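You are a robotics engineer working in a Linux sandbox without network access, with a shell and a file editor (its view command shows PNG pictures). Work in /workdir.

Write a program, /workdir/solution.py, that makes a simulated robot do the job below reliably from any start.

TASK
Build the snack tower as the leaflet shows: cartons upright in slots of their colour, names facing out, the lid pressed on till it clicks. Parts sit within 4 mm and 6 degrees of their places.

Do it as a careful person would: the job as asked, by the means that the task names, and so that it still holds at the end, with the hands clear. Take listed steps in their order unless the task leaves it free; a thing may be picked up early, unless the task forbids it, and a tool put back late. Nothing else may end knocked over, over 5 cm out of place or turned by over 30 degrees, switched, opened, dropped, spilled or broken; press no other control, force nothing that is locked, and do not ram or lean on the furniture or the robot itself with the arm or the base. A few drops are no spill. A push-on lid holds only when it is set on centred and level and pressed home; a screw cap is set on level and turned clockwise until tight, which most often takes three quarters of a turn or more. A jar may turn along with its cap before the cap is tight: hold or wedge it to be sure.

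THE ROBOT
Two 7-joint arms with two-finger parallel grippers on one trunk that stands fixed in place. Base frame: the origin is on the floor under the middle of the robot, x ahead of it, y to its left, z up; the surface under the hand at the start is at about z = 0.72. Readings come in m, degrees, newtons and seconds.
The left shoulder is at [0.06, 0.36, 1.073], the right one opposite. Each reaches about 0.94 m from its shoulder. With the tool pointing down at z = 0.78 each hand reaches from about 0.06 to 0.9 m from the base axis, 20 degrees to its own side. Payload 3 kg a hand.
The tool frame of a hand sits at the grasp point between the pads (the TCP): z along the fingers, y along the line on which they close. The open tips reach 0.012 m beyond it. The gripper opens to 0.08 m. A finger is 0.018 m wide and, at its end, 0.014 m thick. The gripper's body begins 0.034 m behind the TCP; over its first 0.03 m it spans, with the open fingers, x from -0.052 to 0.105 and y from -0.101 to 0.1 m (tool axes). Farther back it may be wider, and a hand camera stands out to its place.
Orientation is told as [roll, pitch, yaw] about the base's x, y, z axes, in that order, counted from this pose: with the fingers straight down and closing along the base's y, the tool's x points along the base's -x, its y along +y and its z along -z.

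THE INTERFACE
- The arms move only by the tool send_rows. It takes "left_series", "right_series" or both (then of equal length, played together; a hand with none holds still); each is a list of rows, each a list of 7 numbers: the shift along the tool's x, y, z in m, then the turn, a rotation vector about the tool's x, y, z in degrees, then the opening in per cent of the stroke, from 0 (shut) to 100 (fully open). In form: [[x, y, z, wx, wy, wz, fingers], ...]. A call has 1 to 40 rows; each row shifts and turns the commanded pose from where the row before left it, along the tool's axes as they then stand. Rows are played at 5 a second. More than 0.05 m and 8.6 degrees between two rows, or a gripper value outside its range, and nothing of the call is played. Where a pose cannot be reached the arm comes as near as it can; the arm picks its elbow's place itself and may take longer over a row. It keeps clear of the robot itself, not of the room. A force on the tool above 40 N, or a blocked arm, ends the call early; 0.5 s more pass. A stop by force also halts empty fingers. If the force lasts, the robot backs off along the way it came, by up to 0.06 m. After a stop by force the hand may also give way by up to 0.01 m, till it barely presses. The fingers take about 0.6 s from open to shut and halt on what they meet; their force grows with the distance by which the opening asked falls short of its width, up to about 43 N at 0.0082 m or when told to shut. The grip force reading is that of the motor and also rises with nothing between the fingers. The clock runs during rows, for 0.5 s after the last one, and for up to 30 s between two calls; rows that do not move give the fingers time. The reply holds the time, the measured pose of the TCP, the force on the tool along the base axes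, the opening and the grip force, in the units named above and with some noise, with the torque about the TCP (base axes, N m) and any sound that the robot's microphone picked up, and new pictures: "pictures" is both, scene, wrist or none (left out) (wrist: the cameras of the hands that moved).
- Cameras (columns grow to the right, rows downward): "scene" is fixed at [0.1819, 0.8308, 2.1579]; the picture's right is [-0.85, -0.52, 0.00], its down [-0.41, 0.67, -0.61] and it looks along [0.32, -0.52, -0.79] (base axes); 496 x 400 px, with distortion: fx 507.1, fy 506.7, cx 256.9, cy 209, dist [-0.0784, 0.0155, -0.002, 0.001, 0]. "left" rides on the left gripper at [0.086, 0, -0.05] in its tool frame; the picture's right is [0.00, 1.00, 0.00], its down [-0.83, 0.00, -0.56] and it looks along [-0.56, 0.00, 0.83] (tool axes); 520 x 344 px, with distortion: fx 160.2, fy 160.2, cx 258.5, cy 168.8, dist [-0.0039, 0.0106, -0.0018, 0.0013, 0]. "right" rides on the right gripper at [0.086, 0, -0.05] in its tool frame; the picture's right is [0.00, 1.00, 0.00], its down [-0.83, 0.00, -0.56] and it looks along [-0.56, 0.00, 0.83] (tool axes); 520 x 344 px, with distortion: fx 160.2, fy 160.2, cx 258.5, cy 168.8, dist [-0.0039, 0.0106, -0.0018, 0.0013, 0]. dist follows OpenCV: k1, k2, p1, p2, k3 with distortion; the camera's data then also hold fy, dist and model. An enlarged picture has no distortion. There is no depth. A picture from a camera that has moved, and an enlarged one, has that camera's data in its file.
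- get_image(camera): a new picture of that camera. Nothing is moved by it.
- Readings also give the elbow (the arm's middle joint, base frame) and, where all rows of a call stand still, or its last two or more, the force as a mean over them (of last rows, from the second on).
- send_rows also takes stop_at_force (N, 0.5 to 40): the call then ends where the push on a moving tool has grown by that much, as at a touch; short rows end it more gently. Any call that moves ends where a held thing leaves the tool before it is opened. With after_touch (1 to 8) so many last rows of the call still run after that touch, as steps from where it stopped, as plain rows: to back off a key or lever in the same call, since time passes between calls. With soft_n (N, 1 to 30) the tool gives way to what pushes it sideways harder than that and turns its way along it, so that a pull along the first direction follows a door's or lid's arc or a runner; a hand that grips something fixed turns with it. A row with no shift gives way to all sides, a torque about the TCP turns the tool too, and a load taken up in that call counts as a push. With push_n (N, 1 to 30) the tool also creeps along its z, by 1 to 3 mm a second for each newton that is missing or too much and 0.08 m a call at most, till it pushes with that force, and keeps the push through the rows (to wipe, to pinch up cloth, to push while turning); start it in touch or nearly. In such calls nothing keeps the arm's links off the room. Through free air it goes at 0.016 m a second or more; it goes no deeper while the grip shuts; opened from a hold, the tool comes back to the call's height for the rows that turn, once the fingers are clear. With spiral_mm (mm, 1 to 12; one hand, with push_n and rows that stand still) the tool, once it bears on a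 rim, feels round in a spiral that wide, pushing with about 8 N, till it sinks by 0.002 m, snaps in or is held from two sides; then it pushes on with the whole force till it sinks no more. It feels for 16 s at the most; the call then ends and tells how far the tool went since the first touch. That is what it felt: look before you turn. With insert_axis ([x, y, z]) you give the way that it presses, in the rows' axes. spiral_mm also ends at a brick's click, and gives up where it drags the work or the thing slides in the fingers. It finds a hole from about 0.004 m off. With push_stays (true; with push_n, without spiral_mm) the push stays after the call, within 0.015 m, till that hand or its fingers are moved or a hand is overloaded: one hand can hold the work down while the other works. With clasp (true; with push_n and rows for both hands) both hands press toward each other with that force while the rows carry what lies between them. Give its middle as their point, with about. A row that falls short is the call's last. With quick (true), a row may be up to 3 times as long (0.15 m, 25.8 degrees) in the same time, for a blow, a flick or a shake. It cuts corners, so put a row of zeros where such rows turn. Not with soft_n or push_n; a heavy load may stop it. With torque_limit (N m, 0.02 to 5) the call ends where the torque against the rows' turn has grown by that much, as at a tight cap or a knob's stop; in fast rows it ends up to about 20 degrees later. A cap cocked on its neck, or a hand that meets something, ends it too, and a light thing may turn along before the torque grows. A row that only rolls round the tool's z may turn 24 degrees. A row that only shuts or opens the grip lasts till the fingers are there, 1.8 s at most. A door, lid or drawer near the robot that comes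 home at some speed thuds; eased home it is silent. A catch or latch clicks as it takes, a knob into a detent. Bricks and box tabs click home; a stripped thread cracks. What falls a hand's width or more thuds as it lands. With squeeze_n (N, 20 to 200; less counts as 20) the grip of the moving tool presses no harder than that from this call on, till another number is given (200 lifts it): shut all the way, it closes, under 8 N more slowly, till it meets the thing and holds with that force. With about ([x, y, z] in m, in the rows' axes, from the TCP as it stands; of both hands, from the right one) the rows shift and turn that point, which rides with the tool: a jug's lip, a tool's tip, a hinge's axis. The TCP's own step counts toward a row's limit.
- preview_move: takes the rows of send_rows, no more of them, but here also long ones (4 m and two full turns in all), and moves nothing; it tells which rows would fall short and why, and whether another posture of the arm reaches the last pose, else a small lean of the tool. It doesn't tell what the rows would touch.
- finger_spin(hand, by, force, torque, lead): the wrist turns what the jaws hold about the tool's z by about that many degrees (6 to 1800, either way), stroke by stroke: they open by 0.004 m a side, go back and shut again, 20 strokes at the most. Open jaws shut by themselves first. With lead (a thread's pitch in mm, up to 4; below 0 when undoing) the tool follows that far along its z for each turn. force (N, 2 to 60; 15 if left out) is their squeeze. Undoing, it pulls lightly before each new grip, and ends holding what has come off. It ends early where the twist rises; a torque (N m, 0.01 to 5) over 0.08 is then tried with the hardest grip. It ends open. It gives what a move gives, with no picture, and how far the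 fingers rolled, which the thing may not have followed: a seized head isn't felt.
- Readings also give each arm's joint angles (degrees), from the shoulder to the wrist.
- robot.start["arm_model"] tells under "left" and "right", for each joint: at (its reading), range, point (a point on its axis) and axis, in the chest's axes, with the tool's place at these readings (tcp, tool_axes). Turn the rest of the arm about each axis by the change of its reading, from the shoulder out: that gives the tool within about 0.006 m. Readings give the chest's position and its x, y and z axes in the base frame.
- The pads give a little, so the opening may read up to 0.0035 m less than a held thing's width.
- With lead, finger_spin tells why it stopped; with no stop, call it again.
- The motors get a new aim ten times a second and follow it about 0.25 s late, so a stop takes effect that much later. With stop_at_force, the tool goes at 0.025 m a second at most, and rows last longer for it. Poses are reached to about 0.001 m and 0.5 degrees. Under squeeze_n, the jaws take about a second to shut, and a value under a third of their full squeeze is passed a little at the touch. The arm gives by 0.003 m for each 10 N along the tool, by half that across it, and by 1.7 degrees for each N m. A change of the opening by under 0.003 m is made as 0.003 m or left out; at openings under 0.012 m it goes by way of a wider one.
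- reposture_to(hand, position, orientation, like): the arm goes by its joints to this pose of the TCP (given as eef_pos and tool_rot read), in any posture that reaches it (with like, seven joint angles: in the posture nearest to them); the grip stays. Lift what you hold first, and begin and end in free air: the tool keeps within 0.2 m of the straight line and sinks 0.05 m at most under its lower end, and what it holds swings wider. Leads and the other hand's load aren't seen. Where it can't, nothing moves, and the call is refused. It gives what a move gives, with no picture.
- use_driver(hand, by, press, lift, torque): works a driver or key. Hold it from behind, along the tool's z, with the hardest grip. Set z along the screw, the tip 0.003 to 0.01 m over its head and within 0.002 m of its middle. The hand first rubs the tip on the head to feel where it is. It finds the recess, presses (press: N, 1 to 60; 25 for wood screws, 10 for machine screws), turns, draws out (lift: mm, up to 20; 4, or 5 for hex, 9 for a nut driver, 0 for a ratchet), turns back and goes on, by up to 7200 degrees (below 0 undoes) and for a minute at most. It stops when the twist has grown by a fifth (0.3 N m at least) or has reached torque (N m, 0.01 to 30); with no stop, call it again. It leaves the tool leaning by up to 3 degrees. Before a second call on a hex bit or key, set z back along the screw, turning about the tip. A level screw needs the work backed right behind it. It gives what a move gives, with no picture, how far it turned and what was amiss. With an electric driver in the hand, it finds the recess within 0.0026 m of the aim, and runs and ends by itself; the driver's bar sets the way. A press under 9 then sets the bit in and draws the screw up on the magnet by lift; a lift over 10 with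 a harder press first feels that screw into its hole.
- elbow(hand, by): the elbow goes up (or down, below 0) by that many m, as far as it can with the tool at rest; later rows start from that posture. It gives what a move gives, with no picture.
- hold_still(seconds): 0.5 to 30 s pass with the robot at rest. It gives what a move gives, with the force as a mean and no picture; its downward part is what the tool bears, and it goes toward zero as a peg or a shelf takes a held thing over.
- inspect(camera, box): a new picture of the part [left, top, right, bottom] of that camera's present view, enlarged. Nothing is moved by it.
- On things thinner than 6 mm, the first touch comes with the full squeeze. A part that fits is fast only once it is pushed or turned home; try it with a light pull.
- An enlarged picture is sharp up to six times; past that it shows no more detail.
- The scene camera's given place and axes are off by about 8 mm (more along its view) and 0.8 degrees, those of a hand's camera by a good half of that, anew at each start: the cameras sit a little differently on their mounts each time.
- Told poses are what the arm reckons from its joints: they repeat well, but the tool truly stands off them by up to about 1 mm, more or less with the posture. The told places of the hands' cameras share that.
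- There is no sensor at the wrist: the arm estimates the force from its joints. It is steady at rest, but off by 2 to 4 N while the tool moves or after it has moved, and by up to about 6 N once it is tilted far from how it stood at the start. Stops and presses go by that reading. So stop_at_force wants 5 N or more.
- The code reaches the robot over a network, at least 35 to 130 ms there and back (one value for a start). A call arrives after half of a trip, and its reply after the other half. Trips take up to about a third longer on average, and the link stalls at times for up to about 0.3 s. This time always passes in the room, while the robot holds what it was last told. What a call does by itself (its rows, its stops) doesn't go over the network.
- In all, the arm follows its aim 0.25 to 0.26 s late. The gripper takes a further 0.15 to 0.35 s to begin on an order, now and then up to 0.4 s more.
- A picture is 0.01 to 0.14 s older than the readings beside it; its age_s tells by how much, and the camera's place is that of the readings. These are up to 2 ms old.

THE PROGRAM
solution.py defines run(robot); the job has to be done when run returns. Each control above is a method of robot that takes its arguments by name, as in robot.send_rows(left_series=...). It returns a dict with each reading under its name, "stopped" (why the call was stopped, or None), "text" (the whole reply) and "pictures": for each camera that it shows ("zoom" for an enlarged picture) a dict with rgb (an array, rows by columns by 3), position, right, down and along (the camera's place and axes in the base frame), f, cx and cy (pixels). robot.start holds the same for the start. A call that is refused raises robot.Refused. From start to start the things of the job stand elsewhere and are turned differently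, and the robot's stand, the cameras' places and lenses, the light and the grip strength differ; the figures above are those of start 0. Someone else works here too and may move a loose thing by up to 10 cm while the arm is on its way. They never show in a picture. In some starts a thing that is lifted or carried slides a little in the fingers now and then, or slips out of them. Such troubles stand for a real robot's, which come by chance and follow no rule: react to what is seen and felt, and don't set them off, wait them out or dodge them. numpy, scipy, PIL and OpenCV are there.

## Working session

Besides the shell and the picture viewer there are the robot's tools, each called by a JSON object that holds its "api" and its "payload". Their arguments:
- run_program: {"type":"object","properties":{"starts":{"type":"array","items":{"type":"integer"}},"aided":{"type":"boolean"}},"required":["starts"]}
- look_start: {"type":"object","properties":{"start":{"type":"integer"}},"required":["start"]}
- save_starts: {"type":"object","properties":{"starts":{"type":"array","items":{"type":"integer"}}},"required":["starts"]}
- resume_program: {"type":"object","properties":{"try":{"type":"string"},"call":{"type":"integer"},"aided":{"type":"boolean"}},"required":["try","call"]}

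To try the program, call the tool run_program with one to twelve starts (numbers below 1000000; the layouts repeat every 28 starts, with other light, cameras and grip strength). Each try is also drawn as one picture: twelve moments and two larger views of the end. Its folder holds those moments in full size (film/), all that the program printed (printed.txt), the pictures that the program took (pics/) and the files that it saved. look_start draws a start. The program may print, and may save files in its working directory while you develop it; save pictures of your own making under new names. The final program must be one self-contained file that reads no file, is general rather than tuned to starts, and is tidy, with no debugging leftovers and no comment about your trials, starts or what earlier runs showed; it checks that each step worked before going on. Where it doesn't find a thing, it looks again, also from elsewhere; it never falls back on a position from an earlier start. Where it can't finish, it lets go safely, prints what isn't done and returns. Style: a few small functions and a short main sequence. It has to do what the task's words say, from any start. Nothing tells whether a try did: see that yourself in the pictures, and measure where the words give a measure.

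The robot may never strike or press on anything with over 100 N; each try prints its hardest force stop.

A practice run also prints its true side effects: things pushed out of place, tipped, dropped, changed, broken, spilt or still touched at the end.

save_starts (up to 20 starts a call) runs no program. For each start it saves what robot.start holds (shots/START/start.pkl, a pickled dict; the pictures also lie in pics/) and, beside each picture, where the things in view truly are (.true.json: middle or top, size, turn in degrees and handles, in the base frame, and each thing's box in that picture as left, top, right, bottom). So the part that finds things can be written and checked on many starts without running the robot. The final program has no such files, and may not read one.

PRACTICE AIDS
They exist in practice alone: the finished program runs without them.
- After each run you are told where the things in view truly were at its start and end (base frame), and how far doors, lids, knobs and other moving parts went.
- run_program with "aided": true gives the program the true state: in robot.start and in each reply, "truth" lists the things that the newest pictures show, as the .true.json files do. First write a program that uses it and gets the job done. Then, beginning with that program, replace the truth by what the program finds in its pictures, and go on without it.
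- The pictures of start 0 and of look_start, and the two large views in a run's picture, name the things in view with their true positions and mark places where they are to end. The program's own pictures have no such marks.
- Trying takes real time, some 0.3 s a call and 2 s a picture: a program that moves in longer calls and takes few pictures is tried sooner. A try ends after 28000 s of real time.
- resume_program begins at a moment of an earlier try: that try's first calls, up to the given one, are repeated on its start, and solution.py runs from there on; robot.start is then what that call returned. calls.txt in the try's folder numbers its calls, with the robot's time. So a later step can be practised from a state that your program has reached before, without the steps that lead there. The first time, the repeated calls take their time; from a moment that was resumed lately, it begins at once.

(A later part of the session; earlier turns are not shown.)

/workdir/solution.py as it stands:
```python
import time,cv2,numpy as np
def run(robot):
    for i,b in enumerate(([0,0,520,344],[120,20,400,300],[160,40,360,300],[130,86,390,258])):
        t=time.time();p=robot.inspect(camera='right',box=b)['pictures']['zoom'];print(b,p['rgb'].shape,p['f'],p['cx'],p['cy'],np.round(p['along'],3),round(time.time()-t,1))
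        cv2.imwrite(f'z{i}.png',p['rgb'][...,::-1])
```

```bash
cd /workdir && wc -l src/*.py dev/*.py && cat mk.sh && cat src/10_geometry.py src/20_vision.py
```

```text
  156 src/10_geometry.py
  183 src/20_vision.py
  132 src/25_find.py
   92 src/30_reach.py
  127 src/40_arm.py
  192 src/50_plan.py
  312 src/60_job.py
   31 dev/collect.py
   38 dev/common.py
    9 dev/crop.py
    5 dev/ed.py
   60 dev/geo.py
   19 dev/hand.py
   23 dev/lv.py
    9 dev/mkworlds.py
   31 dev/plan_test.py
    8 dev/showsurvey.py
   15 dev/t_cal.py
   18 dev/t_cal2.py
   13 dev/t_cam.py
   26 dev/t_cam2.py
   25 dev/t_col.py
   39 dev/t_det.py
   25 dev/t_face.py
    8 dev/t_face2.py
   12 dev/t_fail.py
   15 dev/t_hand.py
   22 dev/t_map.py
   21 dev/t_rack.py
   19 dev/t_rough.py
   26 dev/t_share.py
   36 dev/t_share2.py
    8 dev/t_top.py
   76 dev/trace.py
 1831 total
#!/bin/bash
cd /workdir; cat src/[1-6]*.py > solution.py; [ "$1" = final ] || cat dev/trace.py >> solution.py; python3 -m py_compile solution.py && wc -l solution.py
"""Builds the snack tower of the leaflet.

The hand cameras find the parts by colour and measure them by their edges. Each part is
gripped so that both its place on the table and its seat are in reach and clear of the rest,
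measured again in the fingers, set in by feel and looked at once more.
"""
from collections import namedtuple
from copy import copy
from functools import cache
from itertools import permutations, product

import cv2
import numpy as np
from scipy.ndimage import gaussian_filter1d
from scipy.spatial.transform import Rotation

# ---------------------------------------------------------------- geometry (metres, degrees)

TABLE = 0.72
UP = np.array([0.0, 0.0, 1.0])
DOWN = np.diag([-1.0, 1.0, -1.0, 1.0])


def frame(x=0.0, y=0.0, z=0.0, yaw=0.0, pitch=0.0, roll=0.0):
    pose = np.eye(4)
    pose[:3, :3] = Rotation.from_euler("xyz", [roll, pitch, yaw], degrees=True).as_matrix()
    pose[:3, 3] = x, y, z
    return pose


def nudge(change):
    """The pose of a shift followed by a rotation vector in radians."""
    pose = np.eye(4)
    pose[:3, :3] = Rotation.from_rotvec(change[3:]).as_matrix()
    pose[:3, 3] = change[:3]
    return pose


def change_of(pose):
    return np.r_[pose[:3, 3], Rotation.from_matrix(pose[:3, :3]).as_rotvec()]


def inv(pose):
    return np.linalg.inv(pose)


def apply(pose, points):
    """Points (n, 3) carried by one pose or by each of a stack of poses."""
    return points @ np.swapaxes(pose[..., :3, :3], -1, -2) + pose[..., None, :3, 3]


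def unit(vectors):
    return vectors / np.maximum(np.linalg.norm(vectors, axis=-1, keepdims=True), 1e-12)


def dot(a, b):
    return (a * b).sum(-1, keepdims=True)


def raised(pose, height):
    return frame(z=height) @ pose


def yaw_of(pose):
    return np.degrees(np.arctan2(pose[1, 0] - pose[0, 1], pose[0, 0] + pose[1, 1]))


def upright(pose, height):
    return frame(*pose[:2, 3], height, yaw_of(pose))


def wrap(angle, period=360):
    return (angle + period / 2) % period - period / 2


def apart(a, b):
    """Distance and angle between two poses."""
    step = inv(a) @ b
    return np.linalg.norm(step[:3, 3]), np.degrees(Rotation.from_matrix(step[:3, :3]).magnitude())


def distance(points, solids):
    """Signed distance of points from the nearest solid; a solid without depth is a cylinder."""
    nearest = np.ones(points.shape[:-1])
    for pose, (width, depth, bottom, top) in solids:
        x, y, z = np.moveaxis((points - pose[:3, 3]) @ pose[:3, :3], -1, 0)
        out = [np.maximum(bottom - z, z - top)]
        out += [abs(x) - width / 2, abs(y) - depth / 2] if depth else [np.hypot(x, y) - width / 2]
        outside = np.sqrt(sum(np.maximum(d, 0) ** 2 for d in out))
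        nearest = np.minimum(nearest, outside + np.minimum(np.maximum.reduce(out), 0))
    return nearest


# ---------------------------------------------------------------- the kit
# A part's frame stands in the middle of its foot; its name, or the tier's bow, faces along -y.

CARTONS = ("yellow", "green", "purple")
SHAPES = {  # solids as width, depth (None: round), bottom, top
    "large tier": [(0.184, None, 0, 0.022)],
    "yellow": [(0.052, 0.020, 0, 0.088)],
    "green": [(0.052, 0.020, 0, 0.088)],
    "column": [(0.036, 0.036, 0, 0.090), (0.022, 0.022, 0.090, 0.103)],
    "small tier": [(0.124, None, 0, 0.022), (0.026, None, 0.022, 0.078), (0.015, None, 0.078, 0.085)],
    "purple": [(0.038, 0.016, 0, 0.070)],
    "lid": [(0.108, None, 0, 0.012), (0.024, None, 0.012, 0.036)],
    "topper": [(0.0044, None, 0, 0.050)],
    "stand": [(0.036, 0.036, 0, 0.025)],
    "rack": [(0.28, 0.085, 0, 0.034)],
    "leaflet": [],
}
OFF_CENTRE = {
    "large tier": [(frame(y=-0.1), (0.058, 0.022, 0, 0.022))],
    "rack": [(frame(0.06 * i - 0.004, 0.0225 if i % 2 else -0.0225), shape) for i in range(-2, 3)
             for shape in ((0.008, 0.008, 0, 0.1), (0.007, 0.068, 0.098, 0.254))],
    "topper": [(frame(z=0.078, roll=90), (0.062, None, -0.001, 0.001))],
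    "leaflet": [(frame(roll=-36), (0.43, 0.012, 0, 0.335))],
}
LARGE_SLOTS = [frame(yaw=yaw) @ frame(y=-0.065, z=0.006) for yaw in range(0, 360, 60)]
SMALL_SLOTS = [frame(yaw=yaw) @ frame(y=-0.039, z=0.006) for yaw in range(0, 360, 90)]
STEPS = {  # in the leaflet's order: what holds the part, its seats there, how deep it goes in
    "yellow": ("large tier", LARGE_SLOTS[0::2], 0.016),
    "green": ("large tier", LARGE_SLOTS[1::2], 0.016),
    "column": ("large tier", [frame(z=0.006)], 0.016),
    "small tier": ("column", [frame(z=0.090)], 0.013),
    "purple": ("small tier", SMALL_SLOTS, 0.016),
    "lid": ("small tier", [frame(z=0.078)], 0.007),
    "topper": ("lid", [frame(z=0.010)], 0.026),
}
SYMMETRY = {"column": 4, "small tier": 4, "lid": 8, "topper": 2}
GRIPS = {  # height of the grip, width between the pads for each turn of the hand, greatest tilt
    "large tier": (0.023, dict.fromkeys(range(0, 360, 90), 0.0), 20),  # shut fingers in its socket
    "yellow": (0.076, {0: 0.020, 90: 0.052, 180: 0.020, 270: 0.052}, 40),
    "green": (0.076, {0: 0.020, 90: 0.052, 180: 0.020, 270: 0.052}, 40),
    "column": (0.079, dict.fromkeys(range(0, 360, 90), 0.036), 40),
    "small tier": (0.062, dict.fromkeys(range(0, 360, 15), 0.026), 30),
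    "purple": (0.059, {0: 0.016, 90: 0.038, 180: 0.016, 270: 0.038}, 40),
    "lid": (0.029, dict.fromkeys(range(0, 360, 15), 0.024), 30),
    "topper": (0.090, {0: 0.002, 180: 0.002}, 40),
}


class Part:
    def __init__(self, kind, pose):
        self.kind, self.pose, self.shapes = kind, pose, SHAPES[kind]
        self.seat = None  # the number of its seat once it is in the tower
        self.read = kind not in CARTONS  # whether it is known which side bears the name

    def solids(self):
        return [(self.pose, shape) for shape in self.shapes] + [
            (self.pose @ pose, shape) for pose, shape in OFF_CENTRE.get(self.kind, [])]


def solids_of(parts, *but):
    return [solid for part in parts if part not in but for solid in part.solids()]


# ---------------------------------------------------------------- seeing

ON_TABLE = np.array([0.01, 0.01, 0, 0, 0, 0.2])  # how far a fit may shift (m) and turn (rad) a pose
LEANING = np.array([0.005, 0.005, 0, 0.015, 0.015, 0.2])
MOUNT = np.array([0.005, 0.005, 0.01, 0.008, 0.008, 0.008])
PRINTED_FRAMES = {  # slots in a tier, the distances of their frames' edges from its middle, half their width
    "large tier": (6, (0.0486, 0.0516, 0.0786, 0.0854), 0.0315),
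    "small tier": (4, (0.0246, 0.0276, 0.0505, 0.0576), 0.0245),
}


def hidden(eye, points, solids, skin=0.0004):
    """Whether a solid lies between the eye and each of the points."""
    covered = np.zeros(points.shape[:-1], bool)
    for pose, (width, depth, bottom, top) in solids:
        start, way = (eye - pose[:3, 3]) @ pose[:3, :3], (points - eye) @ pose[:3, :3] + 1e-12
        half = np.array([width, depth or width]) / 2 - skin
        low, high = (np.r_[-half, bottom + skin] - start) / way, (np.r_[half, top - skin] - start) / way
        enter, leave = np.minimum(low, high).max(-1), np.maximum(low, high).min(-1)
        if not depth:
            a, b = (way[..., :2] ** 2).sum(-1), way[..., :2] @ start[:2]
            root = np.sqrt(np.maximum(b ** 2 - a * (start[:2] @ start[:2] - half[0] ** 2), 0))
            enter, leave = np.maximum(enter, (-b - root) / a), np.minimum(leave, (-b + root) / a)
        covered |= (enter < leave) & (enter < 1) & (leave > 0)
    return covered


class View:
    """An undistorted picture of a hand's camera."""

    def __init__(self, arm, picture, tool, gap):
        self.arm, self.rgb = arm, picture["rgb"].astype(np.float32)
        self.focal, self.middle = picture["f"], np.array([picture["cx"], picture["cy"]])
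        self.told = frame(*picture["position"])
        self.told[:3, :3] = Rotation.from_matrix(
            np.column_stack([picture[axis] for axis in ("right", "down", "along")])).as_matrix()
        self.masks = {}
        self.hand = [(tool, (0.066, 0.21, -0.1, -0.031))] + [
            (tool @ frame(y=side * (gap / 2 + out)), shape) for side in (-1, 1) for out, shape in FINGER_BLOCKS]

    def camera(self):
        return self.told @ self.arm.mount

    def project(self, points):
        local = apply(inv(self.camera()), points)
        return local[..., :2] / np.maximum(local[..., 2:], 1e-4) * self.focal + self.middle

    def shows(self, points, solids=()):
        pixels = self.project(points)
        inside = ((pixels > 2) & (pixels < np.array(self.rgb.shape[1::-1]) - 3)).all(-1)
        return inside & ~hidden(self.camera()[:3, 3], points, [*self.hand, *solids])

    def sample(self, pixels, image=None):
        image = self.rgb if image is None else image
        flat = pixels.reshape(len(pixels), -1, 2).astype(np.float32)
        values = cv2.remap(image, flat, None, cv2.INTER_LINEAR, borderMode=cv2.BORDER_REPLICATE)
        return values.reshape(pixels.shape[:-1] + image.shape[2:])

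    def mask(self, colour):
        """Where the picture has this colour, judged against the grey of the table."""
        if colour not in self.masks:
            balanced = cv2.GaussianBlur(self.rgb / np.float32(self.arm.grey), (0, 0), 0.6)
            self.masks[colour] = np.float32(cv2.inRange(cv2.cvtColor(balanced, cv2.COLOR_RGB2HSV), *COLOURS[colour]) > 0)
        return self.masks[colour]


COLOURS = {  # least and greatest hue, saturation and brightness
    "yellow": ((36, 0.35, 0.5), (75, 1, 9)), "green": ((115, 0.14, 0.2), (165, 1, 9)),
    "purple": ((245, 0.17, 0.25), (295, 1, 9)), "pink": ((320, 0.26, 0.6), (355, 1, 9)),
    "white": ((0, 0, 1.35), (360, 0.2, 9)), "wood": ((10, 0.25, 0.4), (38, 1, 9)),
}
FINGER_BLOCKS = [(0.008, (0.021, 0.017, -0.012, 0.013)), (0.016, (0.026, 0.028, -0.024, -0.006)),
                 (0.026, (0.026, 0.034, -0.034, -0.018))]


def line(start, end, spacing=0.004):
    """Samples of an edge: pairs of points close behind each other."""
    start, way = np.array(start, float), np.subtract(end, start)
    count = max(int(np.linalg.norm(way) / spacing), 2)
    return start + ((np.arange(count) + 0.5)[:, None, None] / count + [[0], [0.001]]) * way


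def ring(radius, height):
    angles = np.linspace(0, 2 * np.pi, int(radius * 900) + 16, endpoint=False)[:, None] + [0, 0.001]
    return np.stack([radius * np.cos(angles), radius * np.sin(angles), np.full_like(angles, height)], -1)


def white_edges(kind):
    """Borders of the white tops, each running with the white on its left."""
    if kind not in ("large tier", "small tier", "lid"):
        return []
    width, _, _, top = SHAPES[kind][0]
    count, radii, half = PRINTED_FRAMES.get(kind, (0, (0, 0), 0))
    lines = [line((-x, -r, top), (x, -r, top), 0.006) for r, x in zip(radii, 0.85 * half * np.array([1, -1, 1, -1]))]
    lines += [line((half, 0.001 - radii[-1], top), (half, -radii[-2], top))[:, ::-1],
              line((-half, 0.001 - radii[-1], top), (-half, -radii[-2], top))]
    return [ring(width / 2, top)] + [apply(frame(yaw=360 * i / count), edge) for i in range(count) for edge in lines]


def outline(part, eye=np.ones(3)):
    """Samples of a part's edges in its frame, for an eye at that place, and which border on white."""
    edges = white_edges(part.kind)
    white = sum(map(len, edges))
    if part.kind == "topper":
        tip = nudge(np.r_[0, 0, 0.0022, np.cross(UP, unit(eye * [1, 1, 0])) * np.arccos(unit(eye)[2])])
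        edges = [apply(frame(y=np.sign(eye[1]) * 0.0007, z=0.078, roll=90), ring(0.0287, 0)),
                 apply(tip, ring(0.0022, 0))]
    for width, depth, bottom, top in part.shapes:
        if depth:
            corners = np.array([(1, 1), (1, -1), (-1, -1), (-1, 1)]) * [width / 2, depth / 2]
            for a, b in zip(corners, np.roll(corners, 1, 0)):
                edges += [line((*a, top), (*b, top), 0.003), line((*a, bottom), (*b, bottom), 0.004)]
        else:
            spread = np.arccos(min(width / 2 / np.hypot(*eye[:2]), 1))
            angles = np.arctan2(eye[1], eye[0]) + np.array([-spread, spread])
            corners = width / 2 * np.column_stack([np.cos(angles), np.sin(angles)])
            edges += [ring(width / 2, top)] * (0.01 < width < 0.1)
        edges += [line((*corner, bottom), (*corner, top), 0.006) for corner in corners]
    samples = np.concatenate(edges)
    return samples, np.arange(len(samples)) < white


def nearest_edges(view, samples, white, scope):
    """For each sample: its normal in the picture, and how far along it the likeliest edge lies."""
    pixels = view.project(samples)
    along = unit(pixels[:, 1] - pixels[:, 0])
    normal = along[:, ::-1] * [1, -1]
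    steps = np.arange(-1, 1.001, 1 / (int(5 * scope.max()) + 6)) * (2.5 * scope.max() + 3)
    pitch = steps[1] - steps[0]
    colours = np.log(25 + view.sample(pixels[:, None, None, 0] + steps[:, None, None] * normal[:, None, None]
                                      + np.array([[-1.2], [0], [1.2]]) * along[:, None, None]).mean(2))
    slope, whiter = [gaussian_filter1d(c, 0.7 / pitch, axis=1, order=1) / pitch for c in (colours, colours.min(2))]
    slope = np.where(white[:, None], 1.5 * whiter, np.linalg.norm(slope, axis=2))
    before, here, after = slope[:, :-2], slope[:, 1:-1], slope[:, 2:]
    shift = steps[1:-1] + pitch / 2 * (before - after) / np.minimum(before - 2 * here + after, -1e-9)
    score = (here >= before) * (here >= after) * np.sqrt(np.maximum(here - 0.025, 0))
    score = score * np.exp(-0.5 * (steps[1:-1] / scope[:, None]) ** 2)
    best = np.arange(len(samples)), score.argmax(1)
    return normal, np.where(score[best] > 0.003, shift[best], 99)


def fit(views, part, others, slack=ON_TABLE, scope=0.003, pivot=None, arms=()):
    """Moves the part about the pivot, and these arms' cameras, till its outline lies on the pictures' edges.

    Returns the share of the outline that was found; NaN where too little of it is in view.
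    """
    pivot = part.pose if pivot is None else pivot
    offset, mounts = inv(pivot) @ part.pose, [arm.mount for arm in arms]
    slack = np.concatenate([slack] + [MOUNT] * len(arms))
    change, share = np.zeros(len(slack)), 0
    for scope in np.r_[np.geomspace(scope, 0.0005, 7), 0.0004]:
        rows, misses, scales = [], [], []
        for view in views:
            to_camera = inv(view.camera()) @ part.pose
            samples, white = outline(part, inv(to_camera)[:3, 3])
            seen = view.shows(apply(part.pose, samples[:, 0]), others + part.solids())
            if seen.any():
                samples = samples[seen]
                local = apply(to_camera, samples[:, 0])
                pixels = np.maximum(scope * view.focal / local[:, 2], 0.8)
                normal, miss = nearest_edges(view, apply(part.pose, samples), white[seen], pixels)
                pull = np.c_[normal, -dot(normal, local[:, :2]) / local[:, 2:]] * view.focal / local[:, 2:]
                own = pull @ (to_camera @ inv(offset))[:3, :3]
                rows.append(np.hstack([own, np.cross(apply(offset, samples[:, 0]), own)] + [
                    np.c_[-pull, np.cross(pull, local)] * (arm is view.arm) for arm in arms]))
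                misses.append(miss)
                scales.append(pixels)
        if sum(map(len, rows)) < 15:
            return np.nan
        rows, miss, scale = np.vstack(rows) * slack, np.concatenate(misses), np.concatenate(scales)
        step = np.zeros(len(slack))
        for _ in range(5):
            weighted = rows.T * (miss < 99) / (1.2 * scale ** 2 + 4 * (miss - rows @ step) ** 2)
            step = np.linalg.solve(weighted @ rows + np.eye(len(slack)), weighted @ miss - change)
        change += step
        share = np.mean(abs(miss - rows @ step) < scale)
        moves = [nudge(move) for move in (change * slack).reshape(-1, 6)]
        part.pose = pivot @ moves[0] @ offset
        for arm, mount, move in zip(arms, mounts, moves[1:]):
            arm.mount = mount @ move
    return share
```

```bash
cd /workdir && cat src/25_find.py src/30_reach.py src/40_arm.py
```

```text
# ---------------------------------------------------------------- finding

CELL = 0.003
AREA = np.stack(np.meshgrid(np.arange(0.3, 1.14, CELL), np.arange(-0.72, 0.52, CELL), [TABLE], indexing="ij"), -1)[:, :, 0]


def patch(width, depth, y=0.0, yaws=(0,)):
    return [(frame(yaw=yaw) @ frame(y=y), (width, depth, -1, 1)) for yaw in yaws]


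MARKS = {  # how many there are, the turns to try, and patches of colour with their heights
    "large tier": (1, range(0, 120, 5), [("white", 0.022, patch(0.184, None)),
                                         ("yellow", 0.022, patch(0.06, 0.008, -0.082, (0, 120, 240))),
                                         ("green", 0.022, patch(0.06, 0.008, -0.082, (60, 180, 300)))]),
    "leaflet": (1, range(-120, -59, 2), [("white", 0.003, patch(0.41, 0.03, 0.012))]),
    "rack": (1, range(-20, 21, 2), [("wood", 0.034, patch(0.28, 0.085))]),
    "small tier": (1, range(0, 90, 5), [("white", 0.022, patch(0.124, None)),
                                        ("purple", 0.022, patch(0.047, 0.008, -0.054, (0, 90, 180, 270)))]),
    "lid": (1, [0], [("white", 0.012, patch(0.108, None)), ("yellow", 0.03, patch(0.024, None))]),
    "yellow": (3, range(0, 180, 6), [("yellow", 0.088, patch(0.052, 0.020))]),
    "column": (1, range(0, 90, 6), [("yellow", 0.085, patch(0.036, 0.036)), ("yellow", 0.102, patch(0.022, 0.022))]),
    "green": (3, range(0, 180, 6), [("green", 0.088, patch(0.052, 0.020))]),
    "purple": (4, range(0, 180, 6), [("purple", 0.070, patch(0.038, 0.016))]),
    "topper": (1, range(0, 180, 6), [("pink", 0.084, patch(0.056, 0.007))]),
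}
LEAST_SCORE = {"large tier": 0.05, "small tier": 0.12, "lid": 0.2, "column": 0.25}


def table_grey(views):
    middle = AREA[80:180:3, 140:300:3]
    return np.median(np.vstack([view.sample(view.project(middle))[view.shows(middle)] for view in views]), 0)


def votes(views, colour, height, solids):
    """For each cell of the table at this height: how well the views agree that it has the colour."""
    points = AREA + height * UP
    yes, count = 0, 0.6
    for view in views:
        seen = cv2.resize(np.float32(view.shows(points[1::3, 1::3], solids)), points.shape[1::-1])
        yes, count = yes + seen * view.sample(view.project(points), view.mask(colour)), count + seen
    return (yes / count) ** 2


def stencil(patches, yaw, open_back):
    """Weights that add up the inside of the patches and take off their surroundings."""
    reach = int(max(np.hypot(*pose[:2, 3]) + np.hypot(w, d or 0) / 2 for pose, (w, d, _, _) in patches) / CELL) + 5
    steps = np.arange(-reach, reach + 1) * CELL
    cells = apply(frame(yaw=-yaw), np.stack(np.meshgrid(steps, steps, [0], indexing="ij"), -1)[:, :, 0])
    gap = distance(cells, patches)
    inside = np.clip(0.5 - gap / CELL, 0, 1)
    around = (gap > 0.002) & (gap < 0.011) & (cells[..., 1] < (0.02 if open_back else 1))
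    return np.float32(inside / inside.sum() - around / around.sum())


def candidates(views, kind, count, known):
    """The likeliest places of standing things of a kind, away from the known solids, with their scores."""
    _, yaws, marks = MARKS[kind]
    scores = np.zeros((len(yaws), *AREA.shape[:2]))
    for colour, height, patches in marks:
        agreed = votes(views, colour, height, known)
        scores += [cv2.filter2D(agreed, -1, stencil(patches, yaw, kind == "leaflet") / len(marks)) for yaw in yaws]
    best = scores.max(0) * (distance(AREA + 0.015 * UP, known) > 0.007)
    for _ in range(count):
        cell = np.unravel_index(best.argmax(), best.shape)
        part = Part(kind, frame(*AREA[cell], yaws[scores[:, cell[0], cell[1]].argmax()]))
        yield part, best[cell]
        best = best * (distance(AREA + 0.015 * UP, part.solids()) > 0.012)


def coloured(views, points, colour, solids):
    """How much of what the views show of these points has the colour."""
    values = [view.sample(view.project(points), view.mask(colour))[view.shows(points, solids)] for view in views]
    return np.concatenate(values).sum() / (sum(map(len, values)) + 1)


def find(views, kind, count, known):
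    """Up to so many standing things of a kind that both colours and edges bear out."""
    found = []
    for part, score in candidates(views, kind, count + 2, known):
        part.pose = raised(part.pose, 0.006 * (kind == "topper"))
        if len(found) < count and score > LEAST_SCORE.get(kind, 0.3) and (
                kind == "leaflet" or fit(views, part, known + solids_of(found), scope=0.004) > 0.48):
            found.append(part)
    return found


def complete(views, parts):
    """Adds the things that the list lacks as far as the views show them; names the kinds still missing."""
    missing = []
    for kind, (count, _, _) in MARKS.items():
        if lacking := count - sum(part.kind == kind for part in parts):
            found = find(views, kind, lacking, solids_of(parts))
            parts += found
            missing += [kind] * (lacking - len(found))
    return missing


def face_bow(views, tier, others):
    """Turns the large tier's frame to the one of its yellow slots that has the bow."""
    bow = np.array([(x, -0.099, z) for x in (-0.02, -0.012, 0, 0.012, 0.02) for z in (0.008, 0.012, 0.016)])
    tier.pose = max((tier.pose @ frame(yaw=yaw) for yaw in (0, 120, 240)),
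                    key=lambda pose: coloured(views, apply(pose, bow), "purple", others + tier.solids()[:1]))


NAME_SIDE = {  # a colour channel, a spot that is lighter on the name's side than a second one, an offset
    "yellow": (0, (0.15, 0.32, 0.70, 0.80), (0.50, 0.62, 0.38, 0.68), 0.0),
    "green": (0, (0.60, 0.85, 0.62, 0.82), (0.12, 0.20, 0.37, 0.46), 0.1),
    "purple": (1, (0.17, 0.37, 0.70, 0.80), (0.15, 0.40, 0.39, 0.48), 0.14),
}


def read_name(views, part, solids):
    """Turns a carton's frame to the side with its name, if the views tell; returns whether that is known."""
    width, depth, _, height = SHAPES[part.kind][0]
    channel, *spots, offset = NAME_SIDE[part.kind]
    spots = np.array([[((u - 0.5) * width, -depth / 2, (1 - v) * height) for u in np.linspace(*spot[:2], 3)
                       for v in np.linspace(*spot[2:], 3)] for spot in spots])
    evidence = 0
    for view in views:
        for sign, pose in ((1, part.pose), (-1, part.pose @ frame(yaw=180))):
            points = apply(pose, spots)
            if view.shows(points, solids).all():
                light, dark = np.log(view.sample(view.project(points))[..., channel].mean(1) + 18)
                corner, across, down = view.project(apply(pose, [[0, -depth / 2, height], [width, -depth / 2, height],
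                                                                 [0, -depth / 2, 0]]))
                area = abs(np.linalg.det([across - corner, down - corner]))
                evidence += sign * np.clip(light - dark + offset, -0.4, 0.4) * np.clip(area / 400 - 0.25, 0, 2)
    if abs(evidence) > (0.6 if part.read else 0.3):
        part.pose, part.read = part.pose @ frame(yaw=180 * (evidence < 0)), True
    return part.read


# ---------------------------------------------------------------- reach and clearance

SIDES = {"left": 1, "right": -1}
UPPER_ARM, FOREARM, WRIST_OFFSET, HAND_LENGTH = 0.3266, 0.3928, 0.088, 0.207
LONGEST = 0.713  # from shoulder to wrist with the elbow still a little bent
FOREARM_RADII = 0.055, 0.055, 0.08, 0.07, 0.07
HAND = np.array([  # balls that fill the hand: x, y, z, radius
    *product((-0.006, 0.006), np.linspace(-0.088, 0.088, 14), [-0.0475], [0.0135]),
    *product([0], np.linspace(-0.083, 0.083, 10), (-0.07, -0.096), [0.021]),
    *product([0], (-0.03, 0, 0.03), [-0.092], [0.031]),
    *product([-0.039], (-0.004, 0.004), (-0.056, -0.07), [0.014]),
    *product((0.088, 0.098), [0], (-0.06, -0.069), [0.0135]),
    *[(x, 0, 0.44 * x - 0.105, 0.009) for x in (0.04, 0.052, 0.064, 0.076)],
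    *[(0.03 * np.cos(a), 0.03 * np.sin(a), -0.124, 0.016) for a in np.arange(8) * np.pi / 4],
    *product([0], [0], (-0.15, -0.18, -0.21, -0.25), [0.047]),
    *product([0], (0.05, 0.07), [-0.133], [0.023]), *product([0], (-0.06, -0.08), [-0.12], [0.011])])
FINGERS = np.array([(x, side * y, z, r) for x in (-0.003, 0.003) for side in (-1, 1) for y, z, r in (
    (0.007, 0.005, 0.007), (0.009, -0.004, 0.0085), (0.014, -0.015, 0.0095), (0.018, -0.026, 0.0095))])


def hand_balls(opening):
    spread = np.r_[np.zeros(len(HAND)), np.sign(FINGERS[:, 1]) / 2][:, None] * [0, 1, 0, 0]
    return np.vstack([HAND, FINGERS]) + np.multiply.outer(opening, spread)


def posture(side, poses):
    """For tool poses, with the elbow up: wrist, elbow, spare reach, spare joint travel, last joint."""
    side = np.asarray(side)[..., None]
    shoulder = [0.06, 0, 1.073] + side * [0, 0.36, 0]
    axis = poses[..., :3, 2]
    knuckle = poses[..., :3, 3] - HAND_LENGTH * axis
    forearm = unit(knuckle - shoulder)
    for _ in range(6):
        offset = unit(forearm - dot(forearm, axis) * axis)
        wrist = knuckle - WRIST_OFFSET * offset
        span = np.linalg.norm(wrist - shoulder, axis=-1, keepdims=True)
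        out = (wrist - shoulder) / span
        over = unit(UP - dot(UP, out) * out)
        along = (span ** 2 + UPPER_ARM ** 2 - FOREARM ** 2) / (2 * span)
        rise = np.sqrt(np.maximum(UPPER_ARM ** 2 - along ** 2, 0.002))
        slope = np.arctan2(rise, span - along) + np.radians(12.1)
        forearm = np.cos(slope) * out - np.sin(slope) * over
    roll = np.degrees(np.arccos(np.clip(dot(unit(np.cross(axis, forearm)), np.cross(over, -out)), -1, 1)))
    bend = np.degrees(np.arccos(np.clip(dot(forearm, axis), -1, 1)))
    spin = np.degrees(np.arctan2(-side * dot(offset, poses[..., :3, 1]), -dot(offset, poses[..., :3, 0])))
    spin = wrap(spin + 45)
    travel = np.minimum.reduce([100 - roll, bend, 164 - abs(spin)])
    return wrist, shoulder + along * out + rise * over, LONGEST - span[..., 0], travel[..., 0], spin[..., 0]


def clearance(side, poses, balls, solids, enough=0.03):
    """Least gap between the solids and the forearm or the balls that ride with the tool."""
    wrist, elbow = posture(side, poses)[:2]
    across = 0.045 * unit(np.cross(poses[:, :3, 2], elbow - wrist))
    forearm = [wrist + across, wrist - across] + [wrist + t * (elbow - wrist) for t in (0.2, 0.4, 0.6)]
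    centres = np.concatenate([apply(poses, balls[..., :3]), np.stack(forearm, 1)], 1)
    radii = np.broadcast_to(np.r_[balls.reshape(-1, *balls.shape[-2:])[0, :, 3], FOREARM_RADII], centres.shape[:2])
    x, y, z = np.ascontiguousarray(np.moveaxis(centres, -1, 0), np.float32)
    reach = np.float32(radii + enough)
    lowest, gaps = z - reach, np.full(radii.shape, enough)
    for pose, (width, depth, bottom, top) in solids:
        spread = np.hypot(width, depth or 0) / 2
        slant = np.hypot(*pose[:2, 2])
        near = lowest < pose[2, 3] + top + slant * spread
        near &= (x - pose[0, 3]) ** 2 + (y - pose[1, 3]) ** 2 < (reach + spread + slant * top) ** 2
        if near.any():
            gap = distance(centres[near], [(pose, (width, depth, bottom, top))]) - radii[near]
            gaps[near] = np.minimum(gaps[near], gap)
    return gaps.min(1)


def strain(side, poses):
    """Cost of poses near the end of the arm's reach or of a joint; infinite beyond."""
    reach, travel = posture(side, poses)[2:4]
    cost = np.maximum(1 - reach / 0.01, 0) + np.maximum(2 - travel / 20, 0)
    return np.where((reach < 0) | (travel < 15), np.inf, cost)


def efforts(grips, places, play, solids):
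    """For each place of a part and each grip, the cost of coming straight down to it, or infinity."""
    poses = np.array(places)[:, None] @ grips.hold
    sides, widths = [np.broadcast_to(values, poses.shape[:2]) for values in (grips.side, grips.width)]
    cost = np.maximum(strain(sides, poses), strain(sides, raised(poses, 0.09))) + grips.cost / 2
    gap = np.where(np.isfinite(cost), 0.014, 0)
    for height in (0, 0.025, 0.06):
        free = gap > 0.0015
        if free.any():
            balls = hand_balls(widths[free] + play)
            gap[free] = np.minimum(gap[free], clearance(sides[free], raised(poses[free], height), balls, solids, 0.014))
    return cost + np.where(gap > 0.0015, 4 * (1 - gap / 0.014) ** 2, np.inf)


# ---------------------------------------------------------------- moving


def glide(side, start, end, step=0.03, turn=7.5):
    """Poses from start to end; the hand turns the way round that its last joint allows."""
    yaws = [yaw_of(pose @ DOWN) for pose in (start, end)]
    leans = [Rotation.from_matrix((pose @ DOWN @ frame(yaw=-yaw))[:3, :3]).as_rotvec()
             for pose, yaw in zip((start, end), yaws)]
    spin = side * (posture(side, end)[4] - posture(side, start)[4])
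    spin += wrap(yaws[1] - yaws[0] - spin)
    shift, lean = end[:3, 3] - start[:3, 3], leans[1] - leans[0]
    angle = np.hypot(spin, np.degrees(np.linalg.norm(lean)))
    count = int(max(np.linalg.norm(shift) / step, angle / turn)) + 1
    return [nudge(np.r_[start[:3, 3] + t * shift, leans[0] + t * lean]) @ frame(yaw=yaws[0] + t * spin) @ DOWN
            for t in np.arange(1, count + 1) / count]


def within_reach(side, poses, spare=0.0):
    """The poses, drawn toward the shoulder where they lie too far out."""
    poses = np.array(poses)
    for _ in range(3):
        inward = unit([0.06, 0.36 * side] - poses[:, :2, 3])
        poses[:, :2, 3] += inward * np.maximum(spare - posture(side, poses)[2], 0)[:, None]
    return poses


def route(side, start, end, balls, solids):
    """Up, across and down, at the least height that keeps the hand and its load clear."""
    lowest, best = max(start[2, 3], end[2, 3]), (-np.inf, None)
    for height in np.arange(lowest, max(lowest, 1.16) + 0.001, 0.02):
        tops = [raised(pose, height - pose[2, 3]) for pose in (start, end)]
        way = within_reach(side, [tops[0], *glide(side, *tops, 0.008, 3)])
        gaps, steps = clearance(side, way, balls, solids), 0.002 * np.arange(len(way))
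        ends = np.maximum(gaps[[0, -1]], 0.004) - 0.003
        spare = (gaps - np.minimum(np.minimum(ends[0] + steps, ends[1] + steps[::-1]), 0.02)).min()
        if spare > best[0] + 0.002 or spare >= 0:
            best = spare, tops
        if spare >= 0:
            break
    corners = [start, *best[1], end]
    legs = [glide(side, a, b) for a, b in zip(corners, corners[1:]) if not np.allclose(a, b, atol=1e-4)]
    return [*within_reach(side, [start] + [pose for leg in legs for pose in leg + leg[-1:]])[1:-1], end]


class Arm:
    def __init__(self, robot, name):
        self.robot, self.name, self.side = robot, name, SIDES[name]
        self.reply, self.heard = robot.start, ""
        self.aim, self.opening = self.pose(), self.gap()
        self.first_pose = self.aim
        self.mount = np.eye(4)  # how the camera truly sits against its told place
        self.grey = None  # how it shows the table
        self.load, self.hold = None, None  # the part in the fingers, and the tool's pose in that part's frame
        self.home = frame(0.45, 0.52 * self.side, 1.11) @ DOWN

    def pose(self):
        roll, pitch, yaw = self.reply[self.name + "_tool_rot"]
        return frame(*self.reply[self.name + "_eef_pos"], yaw, pitch, roll) @ DOWN

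    def gap(self):
        return self.reply[self.name + "_finger_gap"]

    def force(self):
        return self.reply[self.name + "_ft_force"][2]

    def holds(self):
        least = min(GRIPS[self.load.kind][1].values())
        return self.gap() > (least - 0.007 if least > 0.01 else 0.0006)

    def play(self, poses, **options):
        """Sends the tool through the poses; tells whether it got through without a stop."""
        rows = []
        for a, b in zip([self.aim, *poses], poses):
            step = inv(a) @ b
            turn = Rotation.from_matrix(step[:3, :3]).as_rotvec(degrees=True)
            rows.append(np.r_[step[:3, 3], turn, np.clip(self.opening / 0.0008, 0, 100)].tolist())
        for first in range(0, len(rows), 40):
            self.reply = self.robot.send_rows(**{self.name + "_series": rows[first:first + 40]}, **options)
            self.heard += self.reply.get("heard") or ""
            if self.reply["stopped"]:
                self.aim = self.pose()
                return False
        off = change_of(inv(poses[-1]) @ self.pose())
        self.aim = poses[-1] @ nudge(off * (1 if np.linalg.norm(off[:3]) > 0.002 else 0.25))
        return True

    def slide(self, end, step=0.02, **options):
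        """A straight move."""
        return self.play(glide(self.side, self.aim, end, step, step * 350) + [end], **options)

    def fingers(self, opening, **options):
        self.opening = opening
        self.play([self.aim], **options)

    def travel(self, end, solids):
        """Goes to the pose clear of the solids, and arrives with the elbow up, where the arm is truest."""
        arrived = self.play(route(self.side, self.aim, end, self.balls(), solids))
        if arrived and np.linalg.norm(posture(self.side, end)[1] - self.reply[self.name + "_elbow"]) > 0.06:
            self.reply = self.robot.elbow(hand=self.name, by=0.2)
            self.aim = self.pose()
            self.slide(end)
        return arrived

    def balls(self):
        """Balls that fill the hand and what it carries, in the tool's frame."""
        balls = hand_balls(max(self.gap(), self.opening))
        if self.load:
            rim = apply(inv(self.hold), outline(self.load)[0][::3, 0])
            balls = np.vstack([balls, np.c_[rim, np.full(len(rim), 0.004)]])
        return balls

    def look(self):
        picture = self.robot.inspect(camera=self.name, box=[0, 0, 520, 344])["pictures"]["zoom"]
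        if self.load:
            self.load.pose = self.pose() @ inv(self.hold)
        return View(self, picture, self.pose(), self.gap())

    def view_from(self, pose):
        """The view, as far as its geometry goes, that the camera would have with the tool at this pose."""
        picture = dict(self.robot.start["pictures"][self.name])
        first = self.first_pose
        for key in ("right", "down", "along"):
            picture[key] = (pose @ inv(first))[:3, :3] @ picture[key]
        picture["position"] = apply(pose @ inv(first), np.array([picture["position"]]))[0]
        return View(self, picture, pose, self.gap())
```

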